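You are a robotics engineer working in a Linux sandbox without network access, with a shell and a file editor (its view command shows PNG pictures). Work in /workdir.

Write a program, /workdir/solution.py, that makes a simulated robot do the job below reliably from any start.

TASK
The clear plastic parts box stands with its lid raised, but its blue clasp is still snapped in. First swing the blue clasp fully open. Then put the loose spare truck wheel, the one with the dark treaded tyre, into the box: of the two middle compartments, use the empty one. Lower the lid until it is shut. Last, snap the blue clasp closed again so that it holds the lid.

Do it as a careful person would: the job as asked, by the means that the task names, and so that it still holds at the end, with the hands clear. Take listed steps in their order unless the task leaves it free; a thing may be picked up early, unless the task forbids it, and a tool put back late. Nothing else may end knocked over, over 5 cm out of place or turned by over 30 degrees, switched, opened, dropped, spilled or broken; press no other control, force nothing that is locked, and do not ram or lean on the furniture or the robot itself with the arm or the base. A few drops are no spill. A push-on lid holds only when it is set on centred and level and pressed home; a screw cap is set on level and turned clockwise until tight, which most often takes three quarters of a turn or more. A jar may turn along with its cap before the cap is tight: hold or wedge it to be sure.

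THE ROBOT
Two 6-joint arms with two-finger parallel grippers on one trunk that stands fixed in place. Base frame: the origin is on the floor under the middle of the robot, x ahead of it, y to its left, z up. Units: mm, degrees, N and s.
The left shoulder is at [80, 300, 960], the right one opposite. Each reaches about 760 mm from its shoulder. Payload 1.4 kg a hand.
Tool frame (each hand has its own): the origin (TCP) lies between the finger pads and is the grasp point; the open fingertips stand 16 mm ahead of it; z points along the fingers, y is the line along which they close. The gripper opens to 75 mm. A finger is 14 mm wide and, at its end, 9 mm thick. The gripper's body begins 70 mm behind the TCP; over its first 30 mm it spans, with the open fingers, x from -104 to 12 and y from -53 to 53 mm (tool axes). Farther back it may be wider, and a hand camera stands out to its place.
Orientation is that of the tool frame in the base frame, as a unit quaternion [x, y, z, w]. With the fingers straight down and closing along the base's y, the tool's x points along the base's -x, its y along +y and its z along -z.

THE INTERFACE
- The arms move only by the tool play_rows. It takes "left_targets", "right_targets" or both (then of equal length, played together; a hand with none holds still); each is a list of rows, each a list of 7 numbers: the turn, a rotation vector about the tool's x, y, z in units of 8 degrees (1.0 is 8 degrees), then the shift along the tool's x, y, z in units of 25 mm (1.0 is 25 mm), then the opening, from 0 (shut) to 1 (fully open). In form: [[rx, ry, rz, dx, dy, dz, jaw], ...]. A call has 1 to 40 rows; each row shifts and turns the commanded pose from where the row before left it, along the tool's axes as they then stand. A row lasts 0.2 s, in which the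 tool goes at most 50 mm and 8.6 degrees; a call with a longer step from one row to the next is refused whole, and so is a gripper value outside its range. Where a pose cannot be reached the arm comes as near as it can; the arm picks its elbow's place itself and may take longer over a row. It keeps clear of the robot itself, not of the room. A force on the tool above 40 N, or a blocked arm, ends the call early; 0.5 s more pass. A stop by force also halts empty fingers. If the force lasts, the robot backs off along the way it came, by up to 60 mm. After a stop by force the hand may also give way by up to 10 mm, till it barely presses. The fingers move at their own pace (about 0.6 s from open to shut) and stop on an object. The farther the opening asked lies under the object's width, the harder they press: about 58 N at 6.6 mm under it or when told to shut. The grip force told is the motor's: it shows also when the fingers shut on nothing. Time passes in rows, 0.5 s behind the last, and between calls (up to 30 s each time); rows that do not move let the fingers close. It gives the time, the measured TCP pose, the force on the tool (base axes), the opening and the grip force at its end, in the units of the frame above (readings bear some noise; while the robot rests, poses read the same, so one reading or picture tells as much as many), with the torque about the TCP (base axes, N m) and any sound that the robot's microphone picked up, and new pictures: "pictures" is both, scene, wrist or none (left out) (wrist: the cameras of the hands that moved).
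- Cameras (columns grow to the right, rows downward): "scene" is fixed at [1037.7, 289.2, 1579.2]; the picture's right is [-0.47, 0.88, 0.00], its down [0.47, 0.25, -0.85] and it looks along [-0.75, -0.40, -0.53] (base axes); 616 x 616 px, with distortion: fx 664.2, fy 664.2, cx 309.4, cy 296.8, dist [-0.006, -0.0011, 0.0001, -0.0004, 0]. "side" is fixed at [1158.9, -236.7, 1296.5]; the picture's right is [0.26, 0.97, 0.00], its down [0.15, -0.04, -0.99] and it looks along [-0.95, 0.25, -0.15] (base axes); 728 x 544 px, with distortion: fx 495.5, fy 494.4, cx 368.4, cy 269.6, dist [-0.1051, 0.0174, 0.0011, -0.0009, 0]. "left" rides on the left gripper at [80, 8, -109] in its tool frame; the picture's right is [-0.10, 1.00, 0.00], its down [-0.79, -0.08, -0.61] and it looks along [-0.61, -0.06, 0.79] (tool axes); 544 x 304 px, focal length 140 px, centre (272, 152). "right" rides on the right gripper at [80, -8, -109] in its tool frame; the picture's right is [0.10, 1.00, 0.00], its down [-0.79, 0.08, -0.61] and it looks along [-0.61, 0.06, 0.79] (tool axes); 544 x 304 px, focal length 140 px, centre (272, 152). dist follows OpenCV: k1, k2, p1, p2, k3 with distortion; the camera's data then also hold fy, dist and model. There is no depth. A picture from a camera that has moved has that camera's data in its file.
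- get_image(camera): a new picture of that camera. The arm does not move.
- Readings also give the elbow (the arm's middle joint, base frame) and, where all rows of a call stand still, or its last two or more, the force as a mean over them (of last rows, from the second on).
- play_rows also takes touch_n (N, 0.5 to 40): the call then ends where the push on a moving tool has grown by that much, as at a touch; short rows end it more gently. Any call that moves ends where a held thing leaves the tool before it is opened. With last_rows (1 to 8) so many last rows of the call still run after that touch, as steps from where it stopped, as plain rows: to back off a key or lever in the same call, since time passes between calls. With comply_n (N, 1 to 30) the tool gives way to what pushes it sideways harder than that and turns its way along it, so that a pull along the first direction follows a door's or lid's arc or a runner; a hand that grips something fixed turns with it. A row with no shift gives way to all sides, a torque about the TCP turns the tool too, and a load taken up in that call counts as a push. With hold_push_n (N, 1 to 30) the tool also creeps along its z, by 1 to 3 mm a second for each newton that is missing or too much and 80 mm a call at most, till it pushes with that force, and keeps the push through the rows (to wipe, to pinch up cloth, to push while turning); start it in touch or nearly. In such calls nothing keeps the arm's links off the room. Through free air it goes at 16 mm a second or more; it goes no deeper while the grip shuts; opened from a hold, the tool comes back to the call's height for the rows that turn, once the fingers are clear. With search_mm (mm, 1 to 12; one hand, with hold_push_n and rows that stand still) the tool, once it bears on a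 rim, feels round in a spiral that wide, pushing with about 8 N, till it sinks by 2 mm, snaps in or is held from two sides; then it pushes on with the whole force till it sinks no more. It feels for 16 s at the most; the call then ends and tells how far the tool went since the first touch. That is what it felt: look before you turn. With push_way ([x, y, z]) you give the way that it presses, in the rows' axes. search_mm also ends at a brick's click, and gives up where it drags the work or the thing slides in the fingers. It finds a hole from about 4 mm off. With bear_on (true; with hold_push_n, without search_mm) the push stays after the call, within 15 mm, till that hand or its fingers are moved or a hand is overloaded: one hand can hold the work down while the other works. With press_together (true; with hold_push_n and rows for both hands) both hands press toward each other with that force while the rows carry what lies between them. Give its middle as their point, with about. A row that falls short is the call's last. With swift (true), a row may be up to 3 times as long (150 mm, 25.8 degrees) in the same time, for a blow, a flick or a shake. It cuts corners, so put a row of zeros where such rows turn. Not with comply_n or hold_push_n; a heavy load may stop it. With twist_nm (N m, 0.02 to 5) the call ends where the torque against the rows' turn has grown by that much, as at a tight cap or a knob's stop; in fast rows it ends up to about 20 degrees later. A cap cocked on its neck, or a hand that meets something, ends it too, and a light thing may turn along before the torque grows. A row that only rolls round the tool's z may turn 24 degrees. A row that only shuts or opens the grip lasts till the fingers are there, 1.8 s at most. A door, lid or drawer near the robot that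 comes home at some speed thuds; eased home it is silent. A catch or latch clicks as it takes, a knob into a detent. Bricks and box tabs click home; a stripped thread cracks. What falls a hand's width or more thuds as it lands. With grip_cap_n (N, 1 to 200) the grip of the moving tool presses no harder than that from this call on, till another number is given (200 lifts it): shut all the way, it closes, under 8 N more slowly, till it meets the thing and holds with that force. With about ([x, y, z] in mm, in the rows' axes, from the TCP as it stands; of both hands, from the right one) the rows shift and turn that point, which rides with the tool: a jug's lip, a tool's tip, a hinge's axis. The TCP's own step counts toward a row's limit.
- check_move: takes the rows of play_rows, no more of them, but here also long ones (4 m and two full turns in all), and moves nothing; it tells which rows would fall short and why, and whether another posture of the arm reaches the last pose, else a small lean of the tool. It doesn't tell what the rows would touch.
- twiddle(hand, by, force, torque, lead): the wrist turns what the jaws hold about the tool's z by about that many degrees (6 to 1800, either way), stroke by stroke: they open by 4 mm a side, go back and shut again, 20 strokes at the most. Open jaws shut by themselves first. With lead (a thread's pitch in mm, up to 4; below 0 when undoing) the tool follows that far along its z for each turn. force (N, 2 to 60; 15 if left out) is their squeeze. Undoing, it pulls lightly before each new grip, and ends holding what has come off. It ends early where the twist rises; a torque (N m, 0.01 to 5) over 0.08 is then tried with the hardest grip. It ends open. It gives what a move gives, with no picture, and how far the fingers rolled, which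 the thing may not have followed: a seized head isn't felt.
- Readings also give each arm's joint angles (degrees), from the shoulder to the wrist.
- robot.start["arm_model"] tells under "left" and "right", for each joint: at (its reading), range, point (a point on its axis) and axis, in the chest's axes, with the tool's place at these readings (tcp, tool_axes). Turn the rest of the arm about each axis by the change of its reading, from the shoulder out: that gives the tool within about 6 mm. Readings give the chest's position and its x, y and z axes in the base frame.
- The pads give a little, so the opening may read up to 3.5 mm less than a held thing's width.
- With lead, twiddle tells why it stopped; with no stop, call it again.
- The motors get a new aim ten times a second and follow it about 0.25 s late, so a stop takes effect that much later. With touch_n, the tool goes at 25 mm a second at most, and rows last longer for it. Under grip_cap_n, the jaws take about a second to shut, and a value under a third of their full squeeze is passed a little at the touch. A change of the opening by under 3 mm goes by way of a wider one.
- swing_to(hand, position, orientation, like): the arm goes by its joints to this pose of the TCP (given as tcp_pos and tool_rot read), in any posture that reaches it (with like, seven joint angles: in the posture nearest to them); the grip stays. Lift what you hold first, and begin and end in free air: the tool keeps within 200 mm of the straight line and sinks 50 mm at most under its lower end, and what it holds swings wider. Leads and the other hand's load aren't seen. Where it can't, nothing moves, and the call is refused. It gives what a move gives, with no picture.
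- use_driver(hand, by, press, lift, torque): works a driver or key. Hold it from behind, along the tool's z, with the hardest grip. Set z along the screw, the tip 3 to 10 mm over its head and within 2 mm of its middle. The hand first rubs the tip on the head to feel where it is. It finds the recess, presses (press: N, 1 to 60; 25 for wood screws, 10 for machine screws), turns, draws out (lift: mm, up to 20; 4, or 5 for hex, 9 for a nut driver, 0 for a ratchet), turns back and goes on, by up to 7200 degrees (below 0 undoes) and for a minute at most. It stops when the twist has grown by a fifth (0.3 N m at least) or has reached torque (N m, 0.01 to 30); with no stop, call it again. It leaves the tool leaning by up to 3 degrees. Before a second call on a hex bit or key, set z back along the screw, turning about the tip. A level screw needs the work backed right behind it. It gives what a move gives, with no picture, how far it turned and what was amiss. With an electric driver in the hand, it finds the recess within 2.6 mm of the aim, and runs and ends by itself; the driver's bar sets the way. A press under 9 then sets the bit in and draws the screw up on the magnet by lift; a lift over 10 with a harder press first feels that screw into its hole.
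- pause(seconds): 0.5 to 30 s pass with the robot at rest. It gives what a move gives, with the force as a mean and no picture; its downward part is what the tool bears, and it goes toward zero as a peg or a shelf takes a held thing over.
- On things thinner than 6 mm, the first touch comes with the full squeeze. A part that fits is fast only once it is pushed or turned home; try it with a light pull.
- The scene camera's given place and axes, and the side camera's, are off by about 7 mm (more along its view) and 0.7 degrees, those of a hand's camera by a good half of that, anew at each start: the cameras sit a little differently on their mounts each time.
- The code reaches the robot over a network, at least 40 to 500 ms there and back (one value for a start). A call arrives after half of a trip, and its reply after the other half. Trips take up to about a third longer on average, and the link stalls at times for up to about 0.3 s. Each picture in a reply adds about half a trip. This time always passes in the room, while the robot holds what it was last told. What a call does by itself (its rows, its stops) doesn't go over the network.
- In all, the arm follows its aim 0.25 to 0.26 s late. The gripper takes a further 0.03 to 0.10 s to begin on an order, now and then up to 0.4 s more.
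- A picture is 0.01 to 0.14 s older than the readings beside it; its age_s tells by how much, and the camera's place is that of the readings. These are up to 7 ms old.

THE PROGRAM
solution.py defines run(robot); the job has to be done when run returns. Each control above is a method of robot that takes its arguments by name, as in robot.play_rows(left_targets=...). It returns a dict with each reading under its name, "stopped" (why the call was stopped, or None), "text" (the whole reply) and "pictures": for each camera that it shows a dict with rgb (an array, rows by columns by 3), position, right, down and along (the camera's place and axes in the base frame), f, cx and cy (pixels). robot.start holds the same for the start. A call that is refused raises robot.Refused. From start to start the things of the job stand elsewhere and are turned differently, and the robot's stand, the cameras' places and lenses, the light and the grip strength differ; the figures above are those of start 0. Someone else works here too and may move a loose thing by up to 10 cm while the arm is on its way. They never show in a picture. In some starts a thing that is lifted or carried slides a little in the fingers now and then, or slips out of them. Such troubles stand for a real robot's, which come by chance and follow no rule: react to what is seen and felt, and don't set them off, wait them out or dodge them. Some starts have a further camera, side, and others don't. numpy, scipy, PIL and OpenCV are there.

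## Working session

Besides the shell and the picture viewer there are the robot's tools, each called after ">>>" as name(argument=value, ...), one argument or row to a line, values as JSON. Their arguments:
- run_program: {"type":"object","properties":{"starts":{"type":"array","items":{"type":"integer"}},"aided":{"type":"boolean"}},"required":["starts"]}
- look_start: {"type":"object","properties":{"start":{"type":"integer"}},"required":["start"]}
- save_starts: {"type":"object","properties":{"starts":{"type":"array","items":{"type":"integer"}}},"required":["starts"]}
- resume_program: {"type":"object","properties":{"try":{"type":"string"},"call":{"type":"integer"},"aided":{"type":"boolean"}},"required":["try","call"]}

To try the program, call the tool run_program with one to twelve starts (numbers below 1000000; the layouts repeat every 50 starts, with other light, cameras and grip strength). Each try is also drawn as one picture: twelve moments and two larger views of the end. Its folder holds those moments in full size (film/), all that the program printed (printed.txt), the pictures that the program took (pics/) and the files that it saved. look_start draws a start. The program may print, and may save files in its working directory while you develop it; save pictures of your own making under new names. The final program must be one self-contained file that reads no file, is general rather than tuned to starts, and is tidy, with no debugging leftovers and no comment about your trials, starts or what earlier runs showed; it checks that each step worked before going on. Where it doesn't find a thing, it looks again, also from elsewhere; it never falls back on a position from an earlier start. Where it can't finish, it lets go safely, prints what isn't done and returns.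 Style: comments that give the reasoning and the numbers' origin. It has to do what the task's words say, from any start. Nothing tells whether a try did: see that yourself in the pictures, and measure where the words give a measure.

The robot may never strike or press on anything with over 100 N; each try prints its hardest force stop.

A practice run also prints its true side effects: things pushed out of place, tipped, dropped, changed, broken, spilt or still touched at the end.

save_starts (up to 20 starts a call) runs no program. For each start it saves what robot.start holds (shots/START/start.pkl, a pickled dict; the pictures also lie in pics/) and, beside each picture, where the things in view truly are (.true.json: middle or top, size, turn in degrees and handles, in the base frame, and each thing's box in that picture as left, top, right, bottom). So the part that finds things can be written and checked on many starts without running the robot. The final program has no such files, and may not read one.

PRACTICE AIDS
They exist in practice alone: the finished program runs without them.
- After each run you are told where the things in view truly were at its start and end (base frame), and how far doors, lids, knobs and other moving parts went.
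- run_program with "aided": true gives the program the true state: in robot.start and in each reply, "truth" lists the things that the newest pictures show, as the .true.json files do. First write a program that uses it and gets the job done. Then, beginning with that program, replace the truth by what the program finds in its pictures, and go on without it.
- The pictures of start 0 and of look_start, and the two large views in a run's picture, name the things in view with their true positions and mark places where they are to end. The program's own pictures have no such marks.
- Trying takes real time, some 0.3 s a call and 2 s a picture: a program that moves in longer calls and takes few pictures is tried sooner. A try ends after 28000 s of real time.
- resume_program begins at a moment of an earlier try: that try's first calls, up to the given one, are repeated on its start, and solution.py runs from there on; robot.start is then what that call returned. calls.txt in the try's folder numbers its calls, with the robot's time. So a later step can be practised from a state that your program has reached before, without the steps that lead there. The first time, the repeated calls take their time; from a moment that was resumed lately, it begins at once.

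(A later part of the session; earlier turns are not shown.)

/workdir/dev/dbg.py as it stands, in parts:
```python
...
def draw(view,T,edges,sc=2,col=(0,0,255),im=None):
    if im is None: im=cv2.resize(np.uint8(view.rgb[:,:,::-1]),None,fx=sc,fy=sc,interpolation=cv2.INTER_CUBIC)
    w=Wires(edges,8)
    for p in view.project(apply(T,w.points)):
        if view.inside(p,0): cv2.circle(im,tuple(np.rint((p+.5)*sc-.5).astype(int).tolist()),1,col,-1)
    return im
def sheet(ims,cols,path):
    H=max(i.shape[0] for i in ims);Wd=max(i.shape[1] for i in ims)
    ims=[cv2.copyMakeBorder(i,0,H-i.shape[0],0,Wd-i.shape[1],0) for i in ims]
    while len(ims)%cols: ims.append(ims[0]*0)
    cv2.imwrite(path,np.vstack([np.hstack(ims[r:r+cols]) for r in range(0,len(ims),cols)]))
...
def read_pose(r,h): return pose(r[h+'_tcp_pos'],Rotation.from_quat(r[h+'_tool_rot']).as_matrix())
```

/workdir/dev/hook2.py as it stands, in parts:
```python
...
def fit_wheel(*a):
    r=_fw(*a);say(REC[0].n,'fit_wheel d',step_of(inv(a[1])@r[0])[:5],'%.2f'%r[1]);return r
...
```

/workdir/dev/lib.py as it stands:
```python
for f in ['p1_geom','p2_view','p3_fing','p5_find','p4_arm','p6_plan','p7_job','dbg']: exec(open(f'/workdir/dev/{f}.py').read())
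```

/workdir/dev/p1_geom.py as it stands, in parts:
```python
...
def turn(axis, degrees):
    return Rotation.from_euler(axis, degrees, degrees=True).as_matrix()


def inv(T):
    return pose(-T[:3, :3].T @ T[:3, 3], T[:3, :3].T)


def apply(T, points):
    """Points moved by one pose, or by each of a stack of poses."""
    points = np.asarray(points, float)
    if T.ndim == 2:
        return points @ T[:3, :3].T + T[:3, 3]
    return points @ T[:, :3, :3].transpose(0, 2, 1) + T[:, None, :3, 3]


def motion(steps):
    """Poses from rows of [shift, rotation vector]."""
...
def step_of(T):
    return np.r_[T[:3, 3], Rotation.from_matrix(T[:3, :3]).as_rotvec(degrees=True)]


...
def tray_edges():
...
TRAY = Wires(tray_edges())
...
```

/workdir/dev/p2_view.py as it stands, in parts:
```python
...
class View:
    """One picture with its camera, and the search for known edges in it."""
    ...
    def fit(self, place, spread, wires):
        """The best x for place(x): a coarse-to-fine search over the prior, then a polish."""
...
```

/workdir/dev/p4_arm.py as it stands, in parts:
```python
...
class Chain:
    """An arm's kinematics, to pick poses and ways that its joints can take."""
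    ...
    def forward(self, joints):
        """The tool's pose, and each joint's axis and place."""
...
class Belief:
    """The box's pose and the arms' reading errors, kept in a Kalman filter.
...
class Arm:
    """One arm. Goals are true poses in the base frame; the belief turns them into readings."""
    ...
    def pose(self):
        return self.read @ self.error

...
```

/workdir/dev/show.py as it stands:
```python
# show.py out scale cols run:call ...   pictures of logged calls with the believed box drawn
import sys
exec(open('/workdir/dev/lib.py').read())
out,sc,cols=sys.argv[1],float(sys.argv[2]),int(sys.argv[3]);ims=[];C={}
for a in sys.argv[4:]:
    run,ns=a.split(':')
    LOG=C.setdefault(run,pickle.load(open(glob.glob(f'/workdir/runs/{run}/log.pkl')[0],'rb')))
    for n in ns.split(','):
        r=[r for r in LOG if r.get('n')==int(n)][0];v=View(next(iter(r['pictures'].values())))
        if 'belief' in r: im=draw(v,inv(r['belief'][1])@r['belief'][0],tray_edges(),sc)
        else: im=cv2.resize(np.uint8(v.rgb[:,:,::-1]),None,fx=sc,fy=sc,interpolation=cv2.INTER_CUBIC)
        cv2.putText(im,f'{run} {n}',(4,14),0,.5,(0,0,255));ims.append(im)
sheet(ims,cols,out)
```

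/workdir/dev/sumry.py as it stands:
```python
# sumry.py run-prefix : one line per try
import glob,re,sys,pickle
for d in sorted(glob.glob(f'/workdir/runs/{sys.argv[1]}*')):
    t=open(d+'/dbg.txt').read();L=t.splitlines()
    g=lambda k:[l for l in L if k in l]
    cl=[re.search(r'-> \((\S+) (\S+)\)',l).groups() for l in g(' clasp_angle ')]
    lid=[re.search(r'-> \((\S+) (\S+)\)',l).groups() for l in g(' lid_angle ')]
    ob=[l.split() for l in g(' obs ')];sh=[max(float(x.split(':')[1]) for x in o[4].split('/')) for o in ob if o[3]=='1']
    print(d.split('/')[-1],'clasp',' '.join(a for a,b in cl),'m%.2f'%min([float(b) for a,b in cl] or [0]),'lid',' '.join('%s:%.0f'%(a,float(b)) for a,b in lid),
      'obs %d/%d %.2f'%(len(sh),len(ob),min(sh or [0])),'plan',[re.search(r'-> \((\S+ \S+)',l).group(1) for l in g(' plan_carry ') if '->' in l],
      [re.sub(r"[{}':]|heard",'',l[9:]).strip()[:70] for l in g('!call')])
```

>>> run_program(
  starts=[14,25,1,3,4,5],
  aided=true,
)

```text
start 14: the program ran to its end; ended at 347 s after 167 calls; force stops 0; side effects: none; picture: runs/013_start14/film.png
truly, at the start (base frame, mm): parts box clasp middle [407.0, 148.0, 891.0], turned to 0.0 degrees (shut 0.0, open 70.0); spare truck wheel middle [493.0, 411.0, 874.0], turned -126.0 degrees; middle right compartment top [492.0, 21.0, 863.0], turned -148.0 degrees; parts box lid middle [600.0, -67.0, 1042.0], turned to 85.0 degrees (shut 0.0, open 105.0); washer middle [444.0, 136.0, 865.0], turned -147.0 degrees; nut middle [529.0, 174.0, 868.0], turned -147.0 degrees; nut middle [518.0, 149.0, 868.0], turned -122.0 degrees; washer middle [441.0, 102.0, 865.0], turned -147.0 degrees; nut middle [508.0, 123.0, 868.0], turned -97.0 degrees; washer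 middle [439.0, 67.0, 865.0], turned -147.0 degrees; ball bearing middle [576.0, 86.0, 867.0], turned -147.0 degrees; clear parts box middle [530.0, 45.0, 878.0], turned -148.0 degrees; ball bearing middle [562.0, 53.0, 867.0], turned -147.0 degrees; blue spare wheel hub middle [616.0, -37.0, 873.0], turned -127.0 degrees; white USB test lamp middle [747.0, 276.0, 864.0], turned 105.0 degrees; sponge middle [745.0, -350.0, 876.0]
truly, at the end (base frame, mm): parts box clasp middle [406.0, 141.0, 891.0], turned to 0.0 degrees (shut 0.0, open 70.0); spare truck wheel middle [498.0, 18.0, 878.0], turned -145.0 degrees; middle right compartment top [493.0, 16.0, 863.0], turned -147.0 degrees; parts box lid middle [529.0, 42.0, 898.0], turned to -0.0 degrees (shut 0.0, open 105.0); washer middle [444.0, 131.0, 865.0], turned -146.0 degrees; nut middle [528.0, 170.0, 868.0], turned -146.0 degrees; nut middle [518.0, 144.0, 868.0], turned -121.0 degrees; washer middle [442.0, 97.0, 865.0], turned -146.0 degrees; nut middle [508.0, 119.0, 868.0], turned -96.0 degrees; washer middle [440.0, 62.0, 865.0], turned -146.0 degrees
truly, parts that move: parts box clasp turns from 0 (shut) to 70 (open) degrees: 0 at the start, 0 to 70 on the way, 0 at the end; parts box lid turns from 0 (shut) to 105 (open) degrees: 85 at the start, -0 to 85 on the way, -0 at the end
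Done.

start 25: the program ran to its end; ended at 416 s after 207 calls; force stops 0; side effects: none; picture: runs/013_start25/film.png
truly, at the start (base frame, mm): parts box clasp middle [407.0, -70.0, 891.0], turned to 0.0 degrees (shut 0.0, open 70.0); spare truck wheel middle [567.0, 162.0, 874.0], turned 122.0 degrees; middle right compartment top [492.0, -197.0, 863.0], turned -148.0 degrees; parts box lid middle [600.0, -285.0, 1042.0], turned to 85.0 degrees (shut 0.0, open 105.0); washer middle [439.0, -151.0, 865.0], turned -147.0 degrees; washer middle [441.0, -116.0, 865.0], turned -147.0 degrees; washer middle [444.0, -82.0, 865.0], turned -147.0 degrees; clear parts box middle [530.0, -173.0, 878.0], turned -148.0 degrees; nut middle [508.0, -95.0, 868.0], turned -97.0 degrees; ball bearing middle [562.0, -165.0, 867.0], turned -147.0 degrees; nut middle [518.0, -69.0, 868.0], turned -122.0 degrees; blue spare wheel hub middle [616.0, -255.0, 873.0], turned -127.0 degrees; ball bearing middle [576.0, -132.0, 867.0], turned -147.0 degrees; grey spare wheel hub middle [621.0, -205.0, 873.0], turned -147.0 degrees; nut middle [529.0, -44.0, 868.0], turned -147.0 degrees; failed grey print with shifted layers middle [706.0, 581.0, 867.0], turned 164.0 degrees
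truly, at the end (base frame, mm): parts box clasp middle [411.0, -68.0, 891.0], turned to 0.0 degrees (shut 0.0, open 70.0); spare truck wheel middle [509.0, -195.0, 878.0], turned 67.0 degrees; middle right compartment top [495.0, -195.0, 863.0], turned -148.0 degrees; parts box lid middle [532.0, -170.0, 898.0], turned to -0.0 degrees (shut 0.0, open 105.0); washer middle [442.0, -149.0, 865.0], turned -147.0 degrees; washer middle [445.0, -115.0, 865.0], turned -147.0 degrees; clear parts box middle [533.0, -172.0, 878.0], turned -148.0 degrees; blue spare wheel hub middle [619.0, -254.0, 873.0], turned -127.0 degrees; washer middle [447.0, -80.0, 865.0], turned -147.0 degrees; ball bearing middle [565.0, -164.0, 867.0], turned -147.0 degrees
truly, parts that move: parts box clasp turns from 0 (shut) to 70 (open) degrees: 0 at the start, 0 to 70 on the way, 0 at the end; parts box lid turns from 0 (shut) to 105 (open) degrees: 85 at the start, -0 to 85 on the way, -0 at the end
Trying to put the wheel into its compartment: the right arm stopped (row 1 (row 1: the arm can't take that pose from this posture; short by 5.0 mm and 0.0 degrees)).
Trying to put the wheel into its compartment: the right arm stopped (row 2 (row 2: the arm can't take that pose from this posture; short by 6.0 mm and 0.0 degrees)).
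Trying to put the wheel into its compartment: the right arm stopped (row 1 (row 1: the arm can't take that pose from this posture; short by 5.0 mm and 0.0 degrees)).
Done.

start 1: the program ran to its end; ended at 392 s after 175 calls; force stops 0; side effects: none; picture: runs/013_start1/film.png
truly, at the start (base frame, mm): parts box clasp middle [457.0, 8.0, 891.0], turned to 0.0 degrees (shut 0.0, open 70.0); spare truck wheel middle [629.0, 162.0, 874.0], turned -28.0 degrees; middle right compartment top [542.0, -119.0, 863.0], turned -148.0 degrees; parts box lid middle [650.0, -207.0, 1042.0], turned to 85.0 degrees (shut 0.0, open 105.0); washer middle [489.0, -73.0, 865.0], turned -147.0 degrees; clear parts box middle [580.0, -95.0, 878.0], turned -148.0 degrees; washer middle [491.0, -38.0, 865.0], turned -147.0 degrees; blue spare wheel hub middle [666.0, -177.0, 873.0], turned -127.0 degrees; ball bearing middle [612.0, -87.0, 867.0], turned -147.0 degrees; washer middle [494.0, -4.0, 865.0], turned -147.0 degrees; nut middle [579.0, 34.0, 868.0], turned -147.0 degrees; grey spare wheel hub middle [671.0, -127.0, 873.0], turned -147.0 degrees; nut middle [558.0, -17.0, 868.0], turned -97.0 degrees; ball bearing middle [626.0, -54.0, 867.0], turned -147.0 degrees; nut middle [568.0, 9.0, 868.0], turned -122.0 degrees; sponge middle [795.0, -300.0, 876.0]
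truly, at the end (base frame, mm): parts box clasp middle [459.0, 7.0, 891.0], turned to 0.0 degrees (shut 0.0, open 70.0); spare truck wheel middle [544.0, -113.0, 878.0], turned -1.0 degrees; middle right compartment top [544.0, -120.0, 863.0], turned -148.0 degrees; parts box lid middle [581.0, -94.0, 898.0], turned to -0.0 degrees (shut 0.0, open 105.0); washer middle [491.0, -74.0, 865.0], turned -146.0 degrees
truly, parts that move: parts box clasp turns from 0 (shut) to 70 (open) degrees: 0 at the start, 0 to 70 on the way, 0 at the end; parts box lid turns from 0 (shut) to 105 (open) degrees: 85 at the start, -0 to 85 on the way, -0 at the end
Done.

start 3: the program ran to its end; ended at 140 s after 60 calls; force stops 0; side effects: none; picture: runs/013_start3/film.png
truly, at the start (base frame, mm): parts box clasp middle [457.0, 23.0, 891.0], turned to 0.0 degrees (shut 0.0, open 70.0); spare truck wheel middle [671.0, 255.0, 874.0], turned -103.0 degrees; middle right compartment top [542.0, -104.0, 863.0], turned -148.0 degrees; parts box lid middle [650.0, -192.0, 1042.0], turned to 85.0 degrees (shut 0.0, open 105.0); washer middle [489.0, -58.0, 865.0], turned -147.0 degrees; clear parts box middle [580.0, -80.0, 878.0], turned -148.0 degrees; washer middle [491.0, -23.0, 865.0], turned -147.0 degrees; blue spare wheel hub middle [666.0, -162.0, 873.0], turned -127.0 degrees; washer middle [494.0, 11.0, 865.0], turned -147.0 degrees; ball bearing middle [612.0, -72.0, 867.0], turned -147.0 degrees; nut middle [579.0, 49.0, 868.0], turned -147.0 degrees; nut middle [568.0, 24.0, 868.0], turned -122.0 degrees; grey spare wheel hub middle [671.0, -112.0, 873.0], turned -147.0 degrees; nut middle [558.0, -2.0, 868.0], turned -97.0 degrees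; ball bearing middle [626.0, -39.0, 867.0], turned -147.0 degrees; sponge middle [795.0, -250.0, 876.0]
truly, at the end (base frame, mm): parts box clasp middle [452.0, 26.0, 879.0], turned to 70.0 degrees (shut 0.0, open 70.0); spare truck wheel middle [671.0, 255.0, 874.0], turned -103.0 degrees; middle right compartment top [541.0, -104.0, 863.0], turned -147.0 degrees; parts box lid middle [650.0, -190.0, 1042.0], turned to 84.7 degrees (shut 0.0, open 105.0)
truly, parts that move: parts box clasp turns from 0 (shut) to 70 (open) degrees: 0 at the start, 0 to 70 on the way, 70 at the end; parts box lid turns from 0 (shut) to 105 (open) degrees: 85 at the start, 84.7 to 85 on the way, 84.7 at the end
Trying to put the wheel into its compartment: the wheel is out of reach.
Trying to put the wheel into its compartment: the wheel is out of reach.
Trying to put the wheel into its compartment: the wheel is out of reach.
Trying to put the wheel into its compartment: the wheel is out of reach.
Not done: put the wheel into its compartment; shut the lid; snap the clasp closed.

start 4: the program ran to its end; ended at 325 s after 155 calls; force stops 0; side effects: none; picture: runs/013_start4/film.png
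truly, at the start (base frame, mm): parts box clasp middle [391.0, 103.0, 891.0], turned to 0.0 degrees (shut 0.0, open 70.0); spare truck wheel middle [483.0, 369.0, 874.0], turned 99.0 degrees; middle right compartment top [476.0, -24.0, 863.0], turned -148.0 degrees; parts box lid middle [584.0, -112.0, 1042.0], turned to 85.0 degrees (shut 0.0, open 105.0); nut middle [513.0, 129.0, 868.0], turned -147.0 degrees; washer middle [428.0, 91.0, 865.0], turned -147.0 degrees; nut middle [502.0, 104.0, 868.0], turned -122.0 degrees; nut middle [492.0, 78.0, 868.0], turned -97.0 degrees; washer middle [425.0, 57.0, 865.0], turned -147.0 degrees; washer middle [423.0, 22.0, 865.0], turned -147.0 degrees; sponge middle [695.0, -300.0, 876.0]; blue spare wheel hub middle [600.0, -82.0, 873.0], turned -127.0 degrees; ball bearing middle [560.0, 41.0, 867.0], turned -147.0 degrees; clear parts box middle [514.0, 0.0, 878.0], turned -148.0 degrees; ball bearing middle [546.0, 8.0, 867.0], turned -147.0 degrees; white USB test lamp middle [731.0, 231.0, 864.0], turned 105.0 degrees
truly, at the end (base frame, mm): parts box clasp middle [341.0, 76.0, 891.0], turned to 0.0 degrees (shut 0.0, open 70.0); spare truck wheel middle [454.0, -33.0, 878.0], turned 91.0 degrees; middle right compartment top [446.0, -34.0, 863.0], turned -138.0 degrees; parts box lid middle [478.0, -3.0, 898.0], turned to -0.0 degrees (shut 0.0, open 105.0); nut middle [457.0, 122.0, 868.0], turned -137.0 degrees; washer middle [379.0, 71.0, 865.0], turned -137.0 degrees; nut middle [451.0, 96.0, 868.0], turned -112.0 degrees; nut middle [445.0, 69.0, 868.0], turned -87.0 degrees; washer middle [383.0, 37.0, 865.0], turned -137.0 degrees; failed grey print with shifted layers middle [656.0, 581.0, 867.0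], turned 164.0 degrees
truly, parts that move: parts box clasp turns from 0 (shut) to 70 (open) degrees: 0 at the start, 0 to 70 on the way, 0 at the end; parts box lid turns from 0 (shut) to 105 (open) degrees: 85 at the start, -0 to 85 on the way, -0 at the end
Done.

start 5: the program ran to its end; ended at 333 s after 160 calls; force stops 0; side effects: none; picture: runs/013_start5/film.png
truly, at the start (base frame, mm): parts box clasp middle [459.0, 153.0, 891.0], turned to 0.0 degrees (shut 0.0, open 70.0); spare truck wheel middle [552.0, 386.0, 874.0], turned -23.0 degrees; middle right compartment top [544.0, 26.0, 863.0], turned -148.0 degrees; parts box lid middle [652.0, -62.0, 1042.0], turned to 85.0 degrees (shut 0.0, open 105.0); washer middle [496.0, 141.0, 865.0], turned -147.0 degrees; washer middle [493.0, 107.0, 865.0], turned -147.0 degrees; nut middle [581.0, 179.0, 868.0], turned -147.0 degrees; nut middle [570.0, 154.0, 868.0], turned -122.0 degrees; nut middle [560.0, 128.0, 868.0], turned -97.0 degrees; washer middle [491.0, 72.0, 865.0], turned -147.0 degrees; clear parts box middle [582.0, 50.0, 878.0], turned -148.0 degrees; ball bearing middle [628.0, 91.0, 867.0], turned -147.0 degrees; ball bearing middle [614.0, 58.0, 867.0], turned -147.0 degrees; sponge middle [745.0, -250.0, 876.0]; blue spare wheel hub middle [668.0, -32.0, 873.0], turned -127.0 degrees; soldering iron stand middle [765.0, -450.0, 882.0], turned 90.0 degrees
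truly, at the end (base frame, mm): parts box clasp middle [425.0, 130.0, 891.0], turned to 0.0 degrees (shut 0.0, open 70.0); spare truck wheel middle [535.0, 15.0, 878.0], turned -29.0 degrees; middle right compartment top [526.0, 15.0, 863.0], turned -140.0 degrees; parts box lid middle [559.0, 45.0, 898.0], turned to -0.0 degrees (shut 0.0, open 105.0); washer middle [462.0, 122.0, 865.0], turned -139.0 degrees; nut middle [542.0, 171.0, 868.0], turned -139.0 degrees; nut middle [535.0, 145.0, 868.0], turned -114.0 degrees; washer middle [465.0, 88.0, 865.0], turned -139.0 degrees; nut middle [529.0, 118.0, 868.0], turned -89.0 degrees; washer middle [467.0, 54.0, 865.0], turned -139.0 degrees
truly, parts that move: parts box clasp turns from 0 (shut) to 70 (open) degrees: 0 at the start, 0 to 70 on the way, 0 at the end; parts box lid turns from 0 (shut) to 105 (open) degrees: 85 at the start, -0 to 85 on the way, -0 at the end
Done.
```

```bash
cd /workdir && python3 dev/sumry.py 013; grep -v '^  File\|^    \|Traceback' runs/013_start4/dbg.txt | cut -c1-190
```

```text
013_start1 clasp 0 34 68 66 66 36 0 m0.90 lid 85:340 85:359 86:128 27:34 16.5:24 16.5:28 17:26 obs 24/24 0.59 plan ['L 35', 'R 45'] ['129  thud', '169  click']
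013_start14 clasp 0 34 68 68 64 48 38 0 m0.89 lid 85:230 85:261 85.5:71 26.5:29 18:28 17.5:14 17.5:20 17.5:26 obs 22/22 0.59 plan ['L 25'] ['107  thud', '161  click']
013_start25 clasp 0 36 66 66 68 40 0 m0.91 lid 85:201 84.5:197 84.5:210 85.5:114 28:46 17:25 17:25 18:25 obs 28/28 0.47 plan ['L 20', 'R 30', 'R 35'] ['88 right hand out of reach, approached as far as the arm can "row 1 (r', '90 right hand out of reach, approached as far as the arm can "row 2 (r', '91 right hand out of reach, approached as far as the arm can "row 2 (r', '93 right hand out of reach, approached as far as the arm can "row 1 (r', '94 right hand out of reach, approached as far as the arm can "row 1 (r', '154  thud', '201  click']
013_start3 clasp 0 34 68 68 m0.91 lid 85:178 85:219 85:215 85:220 obs 4/4 0.67 plan [] []
013_start4 clasp 0 36 68 68 66 38 0 m0.92 lid 85:385 85:407 85.5:143 27:30 17.5:13 17.5:15 17:11 obs 21/21 0.59 plan ['L 30'] ['106  thud', '148  click']
013_start5 clasp 0 38 68 70 68 38 0 m0.87 lid 85:237 85:245 85.5:110 27.5:41 17:18 16.5:13 14.5:16 obs 22/22 0.53 plan ['L 35'] ['111  thud', '154  click']
6 search_box (.) -> (. 0.805) 
6 search_box (.) -> (. 0.893) 
6 find_box () -> None 
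8 obs l 1 598:0.80/598:0.80/598:0.80 n0.7 d [-5.8  1.5  1. ] at [183.  51. 102.] | c 0.0 l 85.0 box [514.0, 0.0] -148.0 w [ 329.4 -169.3   14. ]
8 clasp_angle (. . 0) -> (0 0.916) 
14 grip (L 0 15 6) -> None w 21.5
16 grip (L 42) -> None w 41.8
18 swing_clasp (0 36 20 10) -> 36 
20 obs l 1 554:0.76/554:0.76/554:0.76 n0.5 d [ 0.5 -1.2 -0. ] at [185.  50. 101.] | c 35.6 l 84.9 box [514.0, 0.0] -148.0 w [ 329.4 -169.3   14. ]
20 clasp_angle (. . 36) -> (36 0.97) 
25 grip (L 0 8 6) -> None w 21.9
27 grip (L 42) -> None w 41.8
29 swing_clasp (36 36 20 10) -> 72 
31 obs l 1 566:0.78/566:0.78/566:0.78 n0.2 d [0.1 0.  0. ] at [186.  51. 102.] | c 70.0 l 84.7 box [514.0, -1.0] -148.0 w [ 330.2 -169.8   14. ]
31 clasp_angle (. . 70) -> (68 0.951) 
39 grip (L 0 8 6) -> None w 21.6
41 grip (L 42) -> None w 42.1
43 swing_clasp (68 12 20 10) -> 80 
45 obs l 1 574:0.79/574:0.79/574:0.79 n0.3 d [ 0.9 -0.3 -0.1] at [186.  50. 100.] | c 70.0 l 84.5 box [514.0, -1.0] -148.0 w [ 330.2 -169.8   14. ]
45 clasp_angle (. . 70) -> (68 0.943) 
45 open_clasp () -> None 
45 lid_angle (((. .) (. .) (. .))) -> (85 385) 
48 search_wheel (. . .) -> ([ 323.7 -180.4   13.5] 0.968) 
48 search_wheel (. . .) -> ([ 322.9 -173.1   13.5] 0.998) 
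48 find_wheel () -> [ 322.9 -173.1   13.5] 
48 plan_carry ([ 322.9 -173.1   13.5]) -> (L 30 -114 -131 [-5.  39.4 21. ]) 
50 obs l 1 576:0.78/576:0.78/576:0.78 n0.8 d [ 1.1 -0.4  0.3] at [190.  30. 111.] | c 70.0 l 84.5 box [514.0, -1.0] -148.0 w [ 330.2 -169.8   14. ]
52 obs l 1 454:0.74/454:0.74 n1.1 d [1.2 3.  2.6] at [ 326. -162.   96.] | c 70.0 l 84.5 box [514.0, -1.0] -148.0 w [ 330.2 -169.8   14. ]
52 search_wheel (. . .) -> ([ 330.9 -172.1   13.5] 0.806) 
52 fit_wheel d [ 1.   2.   3.4 -0.8  0.1] 0.88
52 wheel_near (L . [ 322.9 -173.1   13.5]) -> [ 331.9 -170.2   16.9] 
54 obs l 1 363:0.73/361:0.71 n0.8 d [1.9 0.6 0.4] at [ 334. -165.   71.] | c 70.0 l 84.5 box [514.0, -1.0] -148.0 w [ 330.2 -169.8   14. ]
54 search_wheel (. . .) -> ([ 331.9 -173.2   13.5] 0.778) 
54 fit_wheel d [ 1.4  3.3  3.6 -0.4 -0.4] 0.88
54 wheel_near (L . [ 331.9 -170.2   16.9]) -> [ 333.3 -169.9   17.1] 
59 grip (L 0 35 6) -> None w 59.7
62 obs l 1 1047:0.81/1047:0.81/1047:0.81 n1.5 d [-2.7 -1.8 -6.7] at [-2. 42. 79.] | c 70.0 l 84.5 box [514.0, -1.0] -148.0 w [-5.8 37.8 71. ]
62 fit_wheel d [1.3 0.3 0.4 0.3 1.7] 0.77
69 grip (L 67) -> None w 66.5
71 carry (L [ 333.3 -169.9   17.1] -114 30 -131 [-5.  39.4 21. ]) -> None 
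72 obs l 1 1173:0.85/1173:0.85 n0.3 d [0.1 0.5 0.2] at [-1. 44. 90.] | c 70.0 l 84.5 box [514.0, -1.0] -148.0 w [-4.5 38.2 18. ]
72 search_wheel (. . .) -> ([-3.  39.4 17. ] 0.899) 
72 fit_wheel d [-0.4  0.6  1.7  0.3  1.2] 0.85
72 wheel_near (L . [-5.  39.4 21. ]) -> [-3.4 40.  18.7] 
72 stow_wheel () -> None 
75 obs r 1 557:0.64/561:0.64/561:0.65 n1.2 d [-0.1 -0.4  2.6] at [ -2. 191. 172.] | c 70.0 l 84.5 box [514.0, -1.0] -148.0 w [-4.5 38.2 18. ]
75 lid_angle (((. .) (. .) (. .) (. .))) -> (85 407) 
77 lid_angle (((. .)) 75 95) -> (85.5 143) 
82 grip (R 28) -> None w 28.7
84 obs r 1 655:0.90/655:0.90 n0.7 d [ 2.   1.3 -0.9] at [ 47.  77. 210.] | c 70.0 l 40.1 box [514.0, -1.0] -148.0 w [-4.5 38.2 18. ]
86 obs r 1 735:0.89/735:0.89 n0.5 d [ 0.8 -0.4 -0.1] at [103.  78. 103.] | c 70.0 l 13.1 box [514.0, -1.0] -148.0 w [-4.5 38.2 18. ]
89 obs r 1 774:0.90/774:0.90 n0.3 d [ 0.6  0.3 -0.1] at [111.  80.  71.] | c 70.0 l 5.6 box [514.0, -1.0] -148.0 w [-4.5 38.2 18. ]
   !call 106 {'heard': 'thud'}
108 obs r 1 846:0.63/846:0.63/846:0.63 n8.1 d [ -1.  -39.3  -2.4] at [ 69.  88. 107.] | c 70.0 l -0.0 box [481.0, -5.0] -138.0 w [-2.7 38.8 18. ]
110 obs r 1 779:0.65/774:0.65/774:0.65 n1.4 d [-0.1 -1.5 -1.1] at [ 71. 120. 109.] | c 70.0 l -0.0 box [481.0, -5.0] -138.0 w [-2.7 38.8 18. ]
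110 lid_angle (((. .))) -> (27 29.6) 
110 lower_lid () -> None 
114 obs l 1 539:0.70/540:0.70/540:0.70 n4.9 d [-12.8 -31.6   0.1] at [178.  20. 101.] | c 70.0 l -0.0 box [481.0, -5.0] -138.0 w [-2.7 38.8 18. ]
116 obs l 1 495:0.67/495:0.67/495:0.67 n1.2 d [-0.3 -0.8  0.1] at [183.  50. 100.] | c 70.0 l -0.0 box [481.0, -5.0] -138.0 w [-2.7 38.8 18. ]
116 clasp_angle (. . 70) -> (66 0.924) 
116 lid_angle (((. .))) -> (17.5 13) 
118 obs l 1 499:0.59/502:0.59 n1.2 d [ 1.7  1.  -2.2] at [187.  51. 121.] | c 70.0 l -0.0 box [481.0, -5.0] -138.0 w [-2.7 38.8 18. ]
126 grip (L 0 8 6) -> None w 21.7
128 grip (L 42) -> None w 41.8
130 swing_clasp (66 -28 48 17) -> 38 
132 obs l 1 456:0.61/456:0.61/456:0.61 n0.9 d [-3.8 -1.2  1. ] at [179.  51. 101.] | c 42.3 l -0.0 box [479.0, -4.0] -138.0 w [-4.2 38.7 18. ]
132 clasp_angle (. . 38) -> (38 0.951) 
132 lid_angle (((. .))) -> (17.5 15.1) 
134 obs l 1 507:0.60/507:0.60 n0.5 d [ 0.9  0.7 -1. ] at [187.  53. 124.] | c 42.3 l -0.0 box [479.0, -4.0] -138.0 w [-4.2 38.7 18. ]
   !call 148 {'heard': 'click'}
151 push_clasp (38) -> True 
153 obs l 1 453:0.62/449:0.62/449:0.62 n0.8 d [ 0.  -2.4  0.1] at [188.  50. 101.] | c 0.0 l -0.0 box [480.0, -4.0] -138.0 w [-4.2 38.7 18. ]
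153 clasp_angle (. . 0) -> (0 0.932) 
153 lid_angle (((. .))) -> (17 11.4) 
153 snap_clasp () -> None 
154 grip (L 75) -> None w 74.7
```

```bash
cd /workdir && grep -B4 -A2 '!call.*hand' runs/013_start25/dbg.txt | cut -c1-200 | head -40; grep 'find_wheel' runs/013_start3/dbg.txt | head -2; grep obs runs/013_start5/dbg.txt | cut -c1-170 | tail -9
```

```text
85 obs r 1 229:0.33/640:0.84 n5.7 d [  2.   18.1 -10.3] at [201. -59.  47.] | c 70.0 l 84.7 box [531.0, -174.0] -148.0 w [199.2 -83.2  14. ]
85 search_wheel (. . .) -> ([201.8 -84.1  13.5] 0.803) 
85 fit_wheel d [-1.6  7.8  4.2 -1.9 -1.1] 0.96
85 wheel_near (R . [198.8 -83.1  14.9]) -> [200.2 -76.3  17.7] 
   !call 88 {'right hand out of reach, approached as far as the arm can': "row 1 (row 1: the arm can't take that pose from this posture; short by 5.0 mm and 0.0 degrees)"}
88 carry RAISED Failed("the right arm stopped (row 1 (row 1: the arm can't take that pose from this posture; short by 5.0 mm and 0.0 degrees))")
88 stow_wheel RAISED Failed("the right arm stopped (row 1 (row 1: the arm can't take that pose from this posture; short by 5.0 mm and 0.0 degrees))")
89 grip (R 75) -> None w 75.0
   !call 90 {'right hand out of reach, approached as far as the arm can': "row 2 (row 2: the arm can't take that pose from this posture; short by 9.0 mm and 0.0 degrees)"}
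   !call 91 {'right hand out of reach, approached as far as the arm can': "row 2 (row 2: the arm can't take that pose from this posture; short by 6.0 mm and 0.0 degrees)"}
91 find_box RAISED Failed("the right arm stopped (row 2 (row 2: the arm can't take that pose from this posture; short by 6.0 mm and 0.0 degrees))")
92 grip (R 75) -> None w 75.0
   !call 93 {'right hand out of reach, approached as far as the arm can': "row 1 (row 1: the arm can't take that pose from this posture; short by 4.0 mm and 0.0 degrees)"}
   !call 94 {'right hand out of reach, approached as far as the arm can': "row 1 (row 1: the arm can't take that pose from this posture; short by 5.0 mm and 0.0 degrees)"}
94 find_box RAISED Failed("the right arm stopped (row 1 (row 1: the arm can't take that pose from this posture; short by 5.0 mm and 0.0 degrees))")
95 grip (R 75) -> None w 75.0
48 find_wheel () -> [ 248.6 -253.    13.5] 
52 find_wheel () -> [ 232.6 -256.5   13.5] 
92 obs r 1 754:0.87/754:0.87 n0.6 d [-0.1 -0.6 -0.8] at [110.  81.  66.] | c 70.0 l 4.5 box [586.0, 47.0] -148.0 w [-5.8 37.8 18. ]
113 obs r 1 795:0.62/794:0.62/794:0.62 n6.2 d [  3.  -28.7  -0.3] at [ 74.  97. 113.] | c 70.0 l -0.0 box [561.0, 43.0] -141.0 w [-5.4 37.8 18. ]
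115 obs r 1 734:0.62/734:0.62/734:0.62 n1.0 d [-0.4 -1.6 -0.9] at [ 71. 123. 107.] | c 70.0 l -0.0 box [561.0, 43.0] -141.0 w [-5.4 37.8 18. ]
119 obs l 1 566:0.73/567:0.73/556:0.71 n3.5 d [ -9.5 -22.3  -0.7] at [178.  29. 100.] | c 70.0 l -0.0 box [561.0, 43.0] -141.0 w [-5.4 37.8 18. ]
121 obs l 1 488:0.65/488:0.65/488:0.65 n0.6 d [ 0.3 -0.7 -0.1] at [183.  49.  99.] | c 70.0 l -0.0 box [561.0, 43.0] -141.0 w [-5.4 37.8 18. ]
123 obs l 1 546:0.61/546:0.61 n1.2 d [1.2 1.9 0.4] at [185.  52. 125.] | c 70.0 l -0.0 box [561.0, 43.0] -141.0 w [-5.4 37.8 18. ]
136 obs l 1 450:0.59/450:0.59/450:0.60 n1.0 d [-2.4  0.2 -1. ] at [181.  51.  93.] | c 41.1 l -0.0 box [561.0, 44.0] -141.0 w [-6.2 38.5 18. ]
138 obs l 1 524:0.59/524:0.59 n0.7 d [ 1.5 -0.3  0.6] at [185.  51. 122.] | c 41.1 l -0.0 box [561.0, 44.0] -141.0 w [-6.2 38.5 18. ]
158 obs l 1 462:0.62/462:0.62/462:0.62 n0.7 d [ 0.8 -1.6 -0.2] at [186.  51.  99.] | c 0.0 l -0.0 box [561.0, 44.0] -140.0 w [-5.5 38.6 18. ]
```

```bash
cd /workdir && cat > tmp/m1.py <<'E'
exec(open('dev/lib.py').read())
import sys
run,h,a,b=sys.argv[1],sys.argv[2],int(sys.argv[3]),int(sys.argv[4])
LOG=pickle.load(open(f'runs/{run}/log.pkl','rb'));C=Chain(LOG[0],h)
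for r in LOG:
    if a<=r['n']<=b and h+'_tcp_pos' in r:
        q=np.array(r[h+'_joint angles'])[C.used]
        print(r['n'],np.round(r[h+'_tcp_pos']),'q',q.round(),'el',np.round(r[h+'_elbow']),'F',np.round(r[h+'_contact_force']),'wr',C.forward(q)[2][3].round())
E
python3 tmp/m1.py 013_start25 right 79 104; python3 - <<'E'
import pickle
L=pickle.load(open('/workdir/runs/013_start25/log.pkl','rb'))
print([l for l in L[88]['text'].splitlines() if 'right' in l and ('reach' in l or 'allow' in l)])
E
sed -n '/^9[5-9] \|^1[01][0-9] /p' runs/013_start25/dbg.txt | grep 'obs\|plan\|near' | cut -c1-150
```

```text
79 [ 279. -429. 1029.] q [-30. -16. 108.  63.  90.  -0.] el [  15. -275. 1215.] F [-0. -0.  0.] wr [ 227. -398. 1266.]
80 [ 365. -276. 1032.] q [ -2. -16. 112.  48.  72. -23.] el [   4. -296. 1214.] F [ 1. -1.  2.] wr [ 257. -307. 1248.]
82 [491.  34. 941.] q [38. 58. 28. 69. 89. -1.] el [ 249. -150. 1102.] F [5. 2. 2.] wr [ 443.   -4. 1178.]
84 [496.  29. 914.] q [37. 55. 40. 60. 89. -2.] el [ 249. -161. 1111.] F [-4. -2. -1.] wr [ 448.  -10. 1151.]
86 [500.  32. 922.] q [37. 58. 32. 65. 89. -2.] el [ 257. -154. 1096.] F [-2. -1.  1.] wr [ 452.   -6. 1158.]
87 [504.  31. 913.] q [36. 63. 24. 69. 89. -2.] el [ 266. -147. 1077.] F [4. 3. 2.] wr [ 460.   -4. 1151.]
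88 [505.  32. 916.] q [36. 66. 17. 73. 89. -2.] el [ 271. -144. 1066.] F [ 1.  1. -0.] wr [ 461.   -3. 1153.]
89 [506.  33. 915.] q [36. 66. 17. 72. 89. -2.] el [ 271. -144. 1066.] F [ 2.  2. -0.] wr [ 461.   -3. 1152.]
90 [510.  36. 940.] q [36. 64. 17. 72. 89. -2.] el [ 267. -146. 1075.] F [-4. -2.  1.] wr [ 454.   -9. 1173.]
91 [502.  29. 923.] q [36. 66. 17. 74. 89. -2.] el [ 269. -147. 1070.] F [-0. -1. -2.] wr [ 458.   -5. 1161.]
92 [502.  29. 923.] q [36. 66. 17. 74. 89. -2.] el [ 269. -147. 1070.] F [-2.  0. -2.] wr [ 458.   -5. 1161.]
93 [504.  30. 929.] q [36. 66. 15. 74. 89. -2.] el [ 269. -147. 1070.] F [ 2.  1. -1.] wr [ 457.   -7. 1166.]
94 [505.  32. 939.] q [36. 64. 17. 73. 89. -2.] el [ 266. -146. 1075.] F [-5. -2.  1.] wr [ 453.   -9. 1175.]
95 [505.  31. 944.] q [36. 63. 17. 73. 89. -2.] el [ 266. -147. 1078.] F [-3. -3. -1.] wr [ 452.  -10. 1179.]
96 [ 386. -269. 1034.] q [  0.  -7. 102.  54.  74. -22.] el [  52. -301. 1221.] F [3. 0. 3.] wr [ 299. -299. 1260.]
97 [ 271. -436. 1038.] q [-33. -12. 102.  71.  89.  -3.] el [  32. -281. 1219.] F [ 1. -0. -1.] wr [ 238. -414. 1279.]
102 [ 360. -293. 1035.] q [ -5. -11. 106.  57.  71. -26.] el [  28. -299. 1221.] F [ 1. -1.  1.] wr [ 276. -320. 1261.]
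104 [ 370. -277. 1022.] q [ -2. -11. 109.  51.  72. -24.] el [  28. -300. 1222.] F [ 2. -0.  3.] wr [ 280. -308. 1245.]
["right hand out of reach, approached as far as the arm can: row 1 (row 1: the arm can't take that pose from this posture; short by 5.0 mm and 0.0 degrees)", "right joints allow a turn about the tool's z of: [120.0, -120.0]"]
101 plan_carry ([198.2 -86.   13.5]) -> (R 35 -85 -125 [-5.  39.4 24. ]) 
103 obs r 1 458:0.57/458:0.57/458:0.57 n1.8 d [-7.9 17.3 14.8] at [-12. 209. 186.] | c 70.0 l 84.7 box [531.0, -174.0] -148.0 w [199.2 -83.2  14. ]
105 obs r 1 509:0.60/504:0.59/504:0.59 n0.6 d [1.  0.4 0.4] at [ -2. 191. 174.] | c 70.0 l 84.7 box [531.0, -174.0] -148.0 w [199.2 -83.2  14. ]
107 obs r 1 592:0.89/574:0.88 n0.8 d [ 1.6 -0.4 -3.9] at [194. -79.  89.] | c 70.0 l 84.7 box [531.0, -174.0] -148.0 w [199.2 -83.2  14. ]
107 wheel_near (R . [198.2 -86.   13.5]) -> [198.8 -83.1  14.3] 
109 obs r 1 635:0.89/635:0.89 n1.0 d [-0.3 -0.4 -0.7] at [194. -77.  63.] | c 70.0 l 84.7 box [531.0, -174.0] -148.0 w [199.2 -83.2  14. ]
109 wheel_near (R . [198.8 -83.1  14.3]) -> [198.7 -84.3  13.7] 
119 obs r 1 1097:0.83/1097:0.83/1097:0.83 n1.3 d [-0.   4.3  2.4] at [-3. 50. 83.] | c 70.0 l 84.7 box [531.0, -174.0] -148.0 w [-8.5 43.  78. ]
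```

```bash
cd /workdir && cat > tmp/m2.py <<'E'
# lower finger tip in the box frame (as at the last look) during the lid exit
exec(open('dev/lib.py').read())
import sys,re
for run in sys.argv[1:]:
    LOG=pickle.load(open(f'runs/{run}/log.pkl','rb'))
    th=[r['n'] for r in LOG if 'thud' in str(r.get('heard'))][-1]
    k=max(r['n'] for r in LOG if 'belief' in r and r['n']<th);r=LOG[k]
    M=inv(read_pose(LOG[0],'right'))@View(LOG[0]['pictures']['right']).pose
    class Fake: start=LOG[0]
    a=Arm(Fake,'right',Belief());E=inv(View(r['pictures']['right']).pose@inv(M))@r['belief'][1]@inv(a.mount);B=r['belief'][0]
    out=[]
    for x in LOG[k+1:]:
        if 'right_tcp_pos' not in x: break
        p=apply(inv(B)@read_pose(x,'right')@E,(0,14,15));F=B[:3,:3].T@x['right_contact_force']
        out.append('%.1f/%.1f%s'%(90-p[1],p[2]-36,'*' if x['n']==th else ''))
    print(run,' '.join(out))
E
python3 tmp/m2.py 013_start4 013_start5 013_start1 013_start14 013_start25; python3 dev/show.py tmp/o.png 1.4 2 013_start4:89 013_start5:92 013_start14:$(grep obs runs/013_start14/dbg.txt | awk '$3=="r"{n[++i]=$1} END{print n[4]}') 013_start4:108
```

```text
013_start4 11.3/10.7 8.6/6.6 8.6/6.6 8.5/6.5 6.6/7.1 4.9/7.1 4.5/6.9 2.3/6.9 1.1/7.0 0.3/7.1 -2.1/7.3 -2.7/7.0 -3.9/7.3 -6.4/7.3 -6.5/6.9 -7.8/7.0 -51.7/2.0* -35.1/59.5
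013_start5 12.0/10.3 12.0/10.2 11.9/9.8 10.0/6.7 10.0/6.6 8.2/7.1 6.3/7.2 5.0/7.8 4.4/6.9 2.8/7.0 1.4/7.2 1.5/6.9 -1.7/7.3 -1.8/6.8 -2.4/6.4 -5.9/6.7 -6.6/6.5 -7.0/6.6 -52.5/-6.0* -19.0/73.2
013_start1 11.4/9.9 10.7/8.6 10.6/8.5 8.1/5.9 8.2/5.9 8.1/6.0 5.3/7.2 4.4/7.2 4.3/6.9 1.8/7.3 -5.6/-1.4* -5.4/-1.0 -5.6/3.2 -4.8/3.9 -5.5/5.0 -5.9/10.4 -11.5/4.0 -11.5/4.0 -36.1/22.8 -22.2/64.8
013_start14 10.5/11.7 10.5/11.7 10.9/10.1 11.0/8.7 9.8/6.0 9.2/6.2 5.8/7.3 3.6/7.3 3.7/6.9 3.1/7.2 1.1/7.2 0.2/7.0 -12.0/-5.4* -13.1/-5.3 -7.0/5.2 -7.2/5.3 -9.6/4.4 -10.2/4.2 -39.1/21.1 -32.0/60.6
013_start25 9.2/10.7 9.5/8.8 9.6/8.8 9.6/8.7 9.4/8.1 7.9/7.0 4.9/7.3 4.3/6.8 0.9/3.2 -0.8/4.9 -3.6/7.7* -5.6/4.7 -6.8/3.4 -8.0/6.1 -10.6/4.0 -10.5/5.1 -37.6/24.2 -43.1/55.4
```

View /workdir/tmp/o.png

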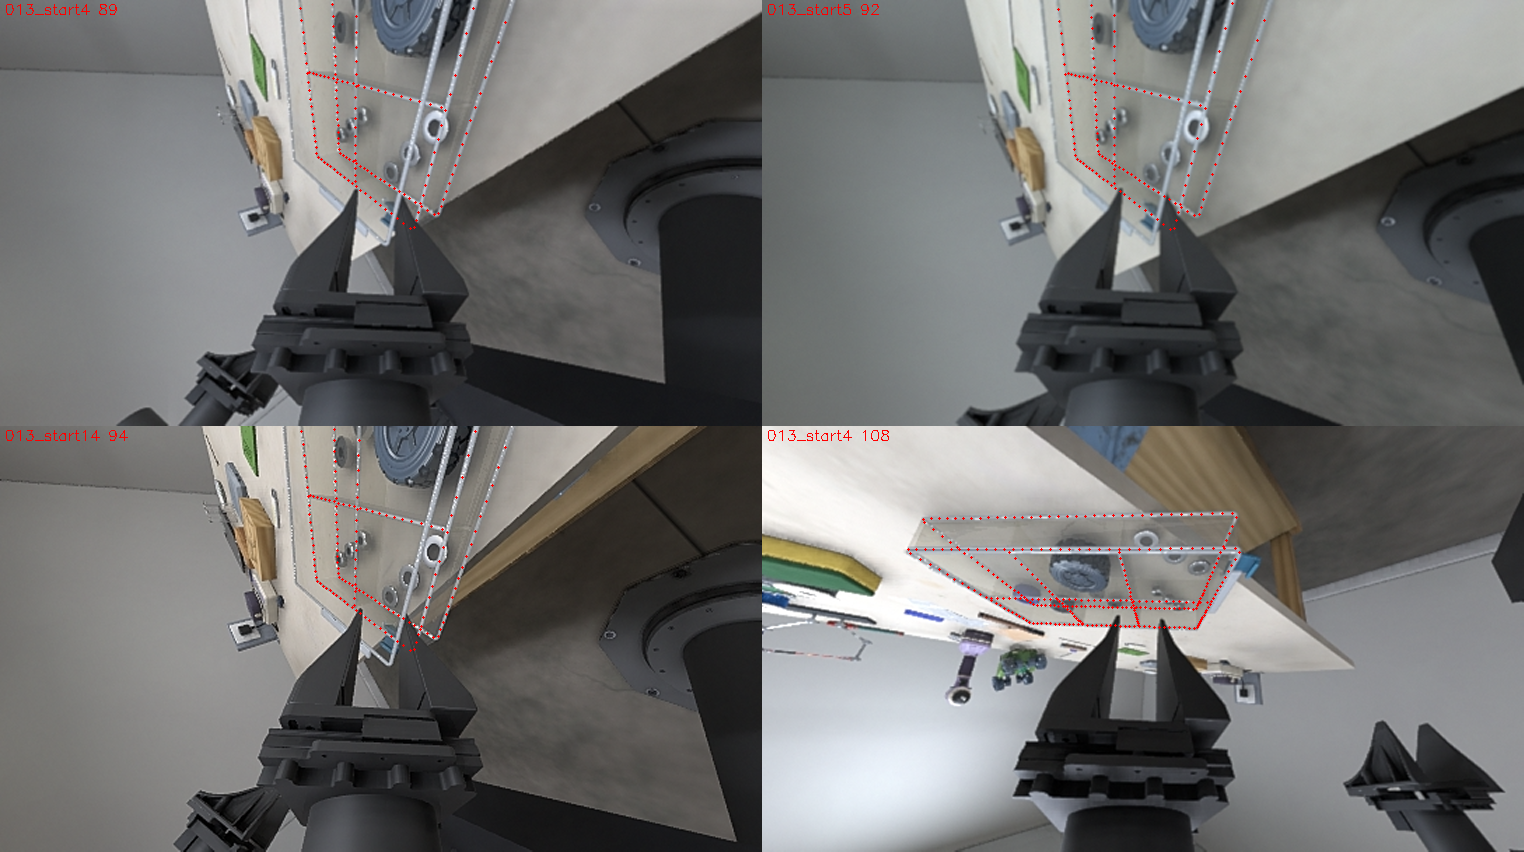

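```bash
cd /workdir && sed -n '/^8[0-5] /p' runs/013_start25/dbg.txt | cut -c1-150; python3 dev/show.py tmp/o.png 1.3 2 013_start25:83,85; python3 - <<'E'
exec(open('/workdir/dev/lib.py').read())
L=pickle.load(open('/workdir/runs/013_start25/log.pkl','rb'))
M=inv(read_pose(L[0],'right'))@View(L[0]['pictures']['right']).pose
for n in (83,85,107,109): print(n,L[n]['pictures']['right']['age_s'],read_pose(L[n-1],'right')[:3,3],(View(L[n]['pictures']['right']).pose@inv(M))[:3,3],L[n-1]['right_joint angles'])
C=Chain(L[0],'right')
for e in (2,8,14,16,18,20,25,30,35,40,50): 
    q=C.rest.copy();q[2]=e;p=C.forward(q)[2];print(e,round(np.linalg.norm(p[3]-p[1]),1),end='; ')
E
```

```text
81 obs r 1 560:0.65/560:0.65/560:0.65 n3.1 d [ 4.   7.7 12.1] at [  3. 199. 184.] | c 70.0 l 84.7 box [531.0, -174.0] -148.0 w [199.2 -83.2  14. ]
83 obs r 1 631:0.97/631:0.97 n1.9 d [ 8.9  3.6 -8.1] at [207. -76.  87.] | c 70.0 l 84.7 box [531.0, -174.0] -148.0 w [199.2 -83.2  14. ]
83 search_wheel (. . .) -> ([199.6 -82.8  13.5] 0.979) 
83 fit_wheel d [-0.9 -0.3  1.4 -1.  -0.2] 1.00
83 wheel_near (R . [199.6 -84.8  14.5]) -> [198.8 -83.1  14.9] 
85 obs r 1 229:0.33/640:0.84 n5.7 d [  2.   18.1 -10.3] at [201. -59.  47.] | c 70.0 l 84.7 box [531.0, -174.0] -148.0 w [199.2 -83.2  14. ]
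85 search_wheel (. . .) -> ([201.8 -84.1  13.5] 0.803) 
85 fit_wheel d [-1.6  7.8  4.2 -1.9 -1.1] 0.96
85 wheel_near (R . [198.8 -83.1  14.9]) -> [200.2 -76.3  17.7] 
83 0.103 [490.8  34.5 941.2] [490.7  33.9 940.9] [37.7, 57.9, 0.0, 27.9, 69.1, 89.4, -1.2]
85 0.114 [496.3  28.6 914.2] [495.   27.5 911.4] [36.8, 54.6, 0.0, 40.5, 59.9, 88.8, -1.7]
107 0.088 [498.5  24.3 939.9] [498.2  23.9 939.8] [36.4, 46.7, 0.0, 50.6, 52.6, 89.3, -1.2]
109 0.109 [496.4  23.1 914.5] [496.3  22.9 914.4] [36.4, 46.1, 0.0, 57.3, 47.0, 89.3, -1.3]
2 513.6; 8 515.7; 14 516.3; 16 516.2; 18 516.0; 20 515.6; 25 513.8; 30 511.2; 35 507.5; 40 502.9; 50 490.7; 
```

View /workdir/tmp/o.png

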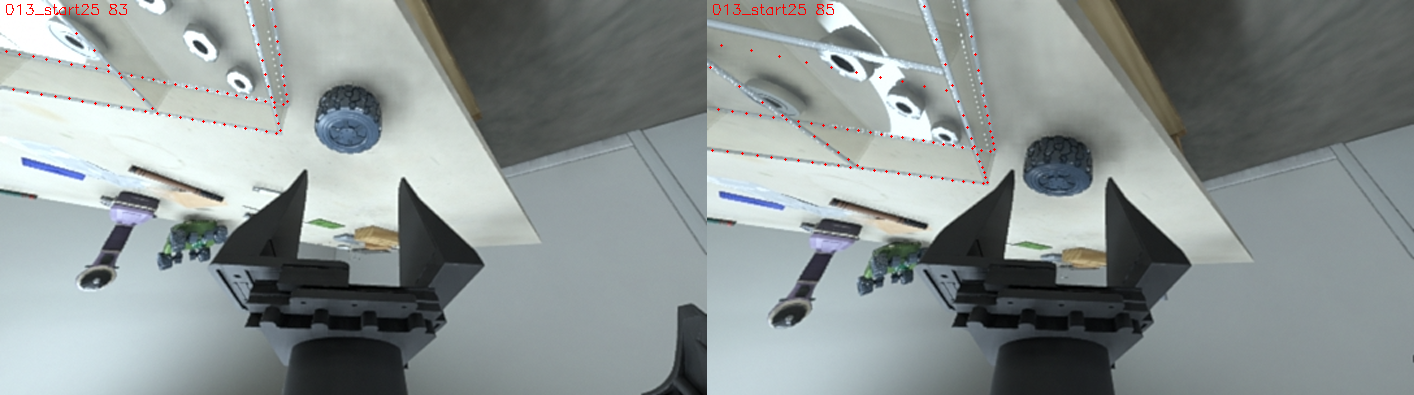

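```bash
cd /workdir && python3 - <<'E'
exec(open('/workdir/dev/lib.py').read())
L=pickle.load(open('/workdir/runs/013_start25/log.pkl','rb'))
class Fake: start=L[0]
a=Arm(Fake,'right',Belief());TB=pose([531,-174,860],turn('z',122));ims=[]
for n in (81,83,85,103,105,107,109,119):
    v=View(L[n]['pictures']['right']);read=v.pose@inv(a.given_mount);T=inv(read)@TB
    R=[v.fit(lambda x:inv(a.mount)@motion(x)@T,(10,10,10,3,3,3),TRAY) for _ in range(4)];x,c,f,sh=max(R,key=lambda r:r[2])
    tool=inv(motion(x)@T);w=''
    if n in(83,85,107,109):
        W,q=fit_wheel(v,inv(a.mount)@inv(tool)@pose((199,-83,14)),(10,10,10,2,2,.1));w=(tool@a.mount@W)[:3,3]
    print(n,[int(r[2]) for r in R],'%.2f'%sh,'E',step_of(inv(motion(x))),'at',tool[:3,3],'wheel',w)
    if n in(85,109): ims.append(draw(v,inv(a.mount)@motion(x)@T,tray_edges(),1.3))
sheet(ims,2,'tmp/o.png')
E
```

```text
81 [561, 561, 561, 561] 0.65 E [ -4.4   2.  -12.5   2.4  -5.1  -0.6] at [  3.6 199.3 184. ] wheel 
83 [632, 632, 632, 632] 0.97 E [-4.2  8.8 -4.1  0.6 -4.6  0.8] at [206.7 -76.9  86.4] wheel [198.6 -83.5  14.5]
85 [726, 726, 726, 726] 0.95 E [ 9.  11.   4.2  0.5 -2.2  0.6] at [200.2 -68.5  44. ] wheel [198.7 -84.3  13.8]
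103 [456, 456, 456, 456] 0.57 E [ -6.   -1.  -10.1   2.1  -4.1  -0.8] at [-11.7 208.9 186.1] wheel 
105 [504, 504, 504, 505] 0.59 E [ -6.6   0.7 -10.7   2.   -4.1  -0.7] at [ -1.9 191.5 174.1] wheel 
107 [574, 574, 574, 574] 0.88 E [-7.1  8.4 -6.1  0.6 -4.7  0.6] at [193.9 -79.3  88.7] wheel [198.8 -83.5  14. ]
109 [635, 635, 635, 635] 0.89 E [-6.9  8.  -5.6  0.6 -4.4  0.7] at [193.7 -77.2  62.6] wheel [198.7 -84.4  13.7]
119 [1097, 1097, 1097, 1097] 0.83 E [-3.4  3.8 -9.9 -0.7 -4.7  1.5] at [-3.  50.1 83.1] wheel 
```

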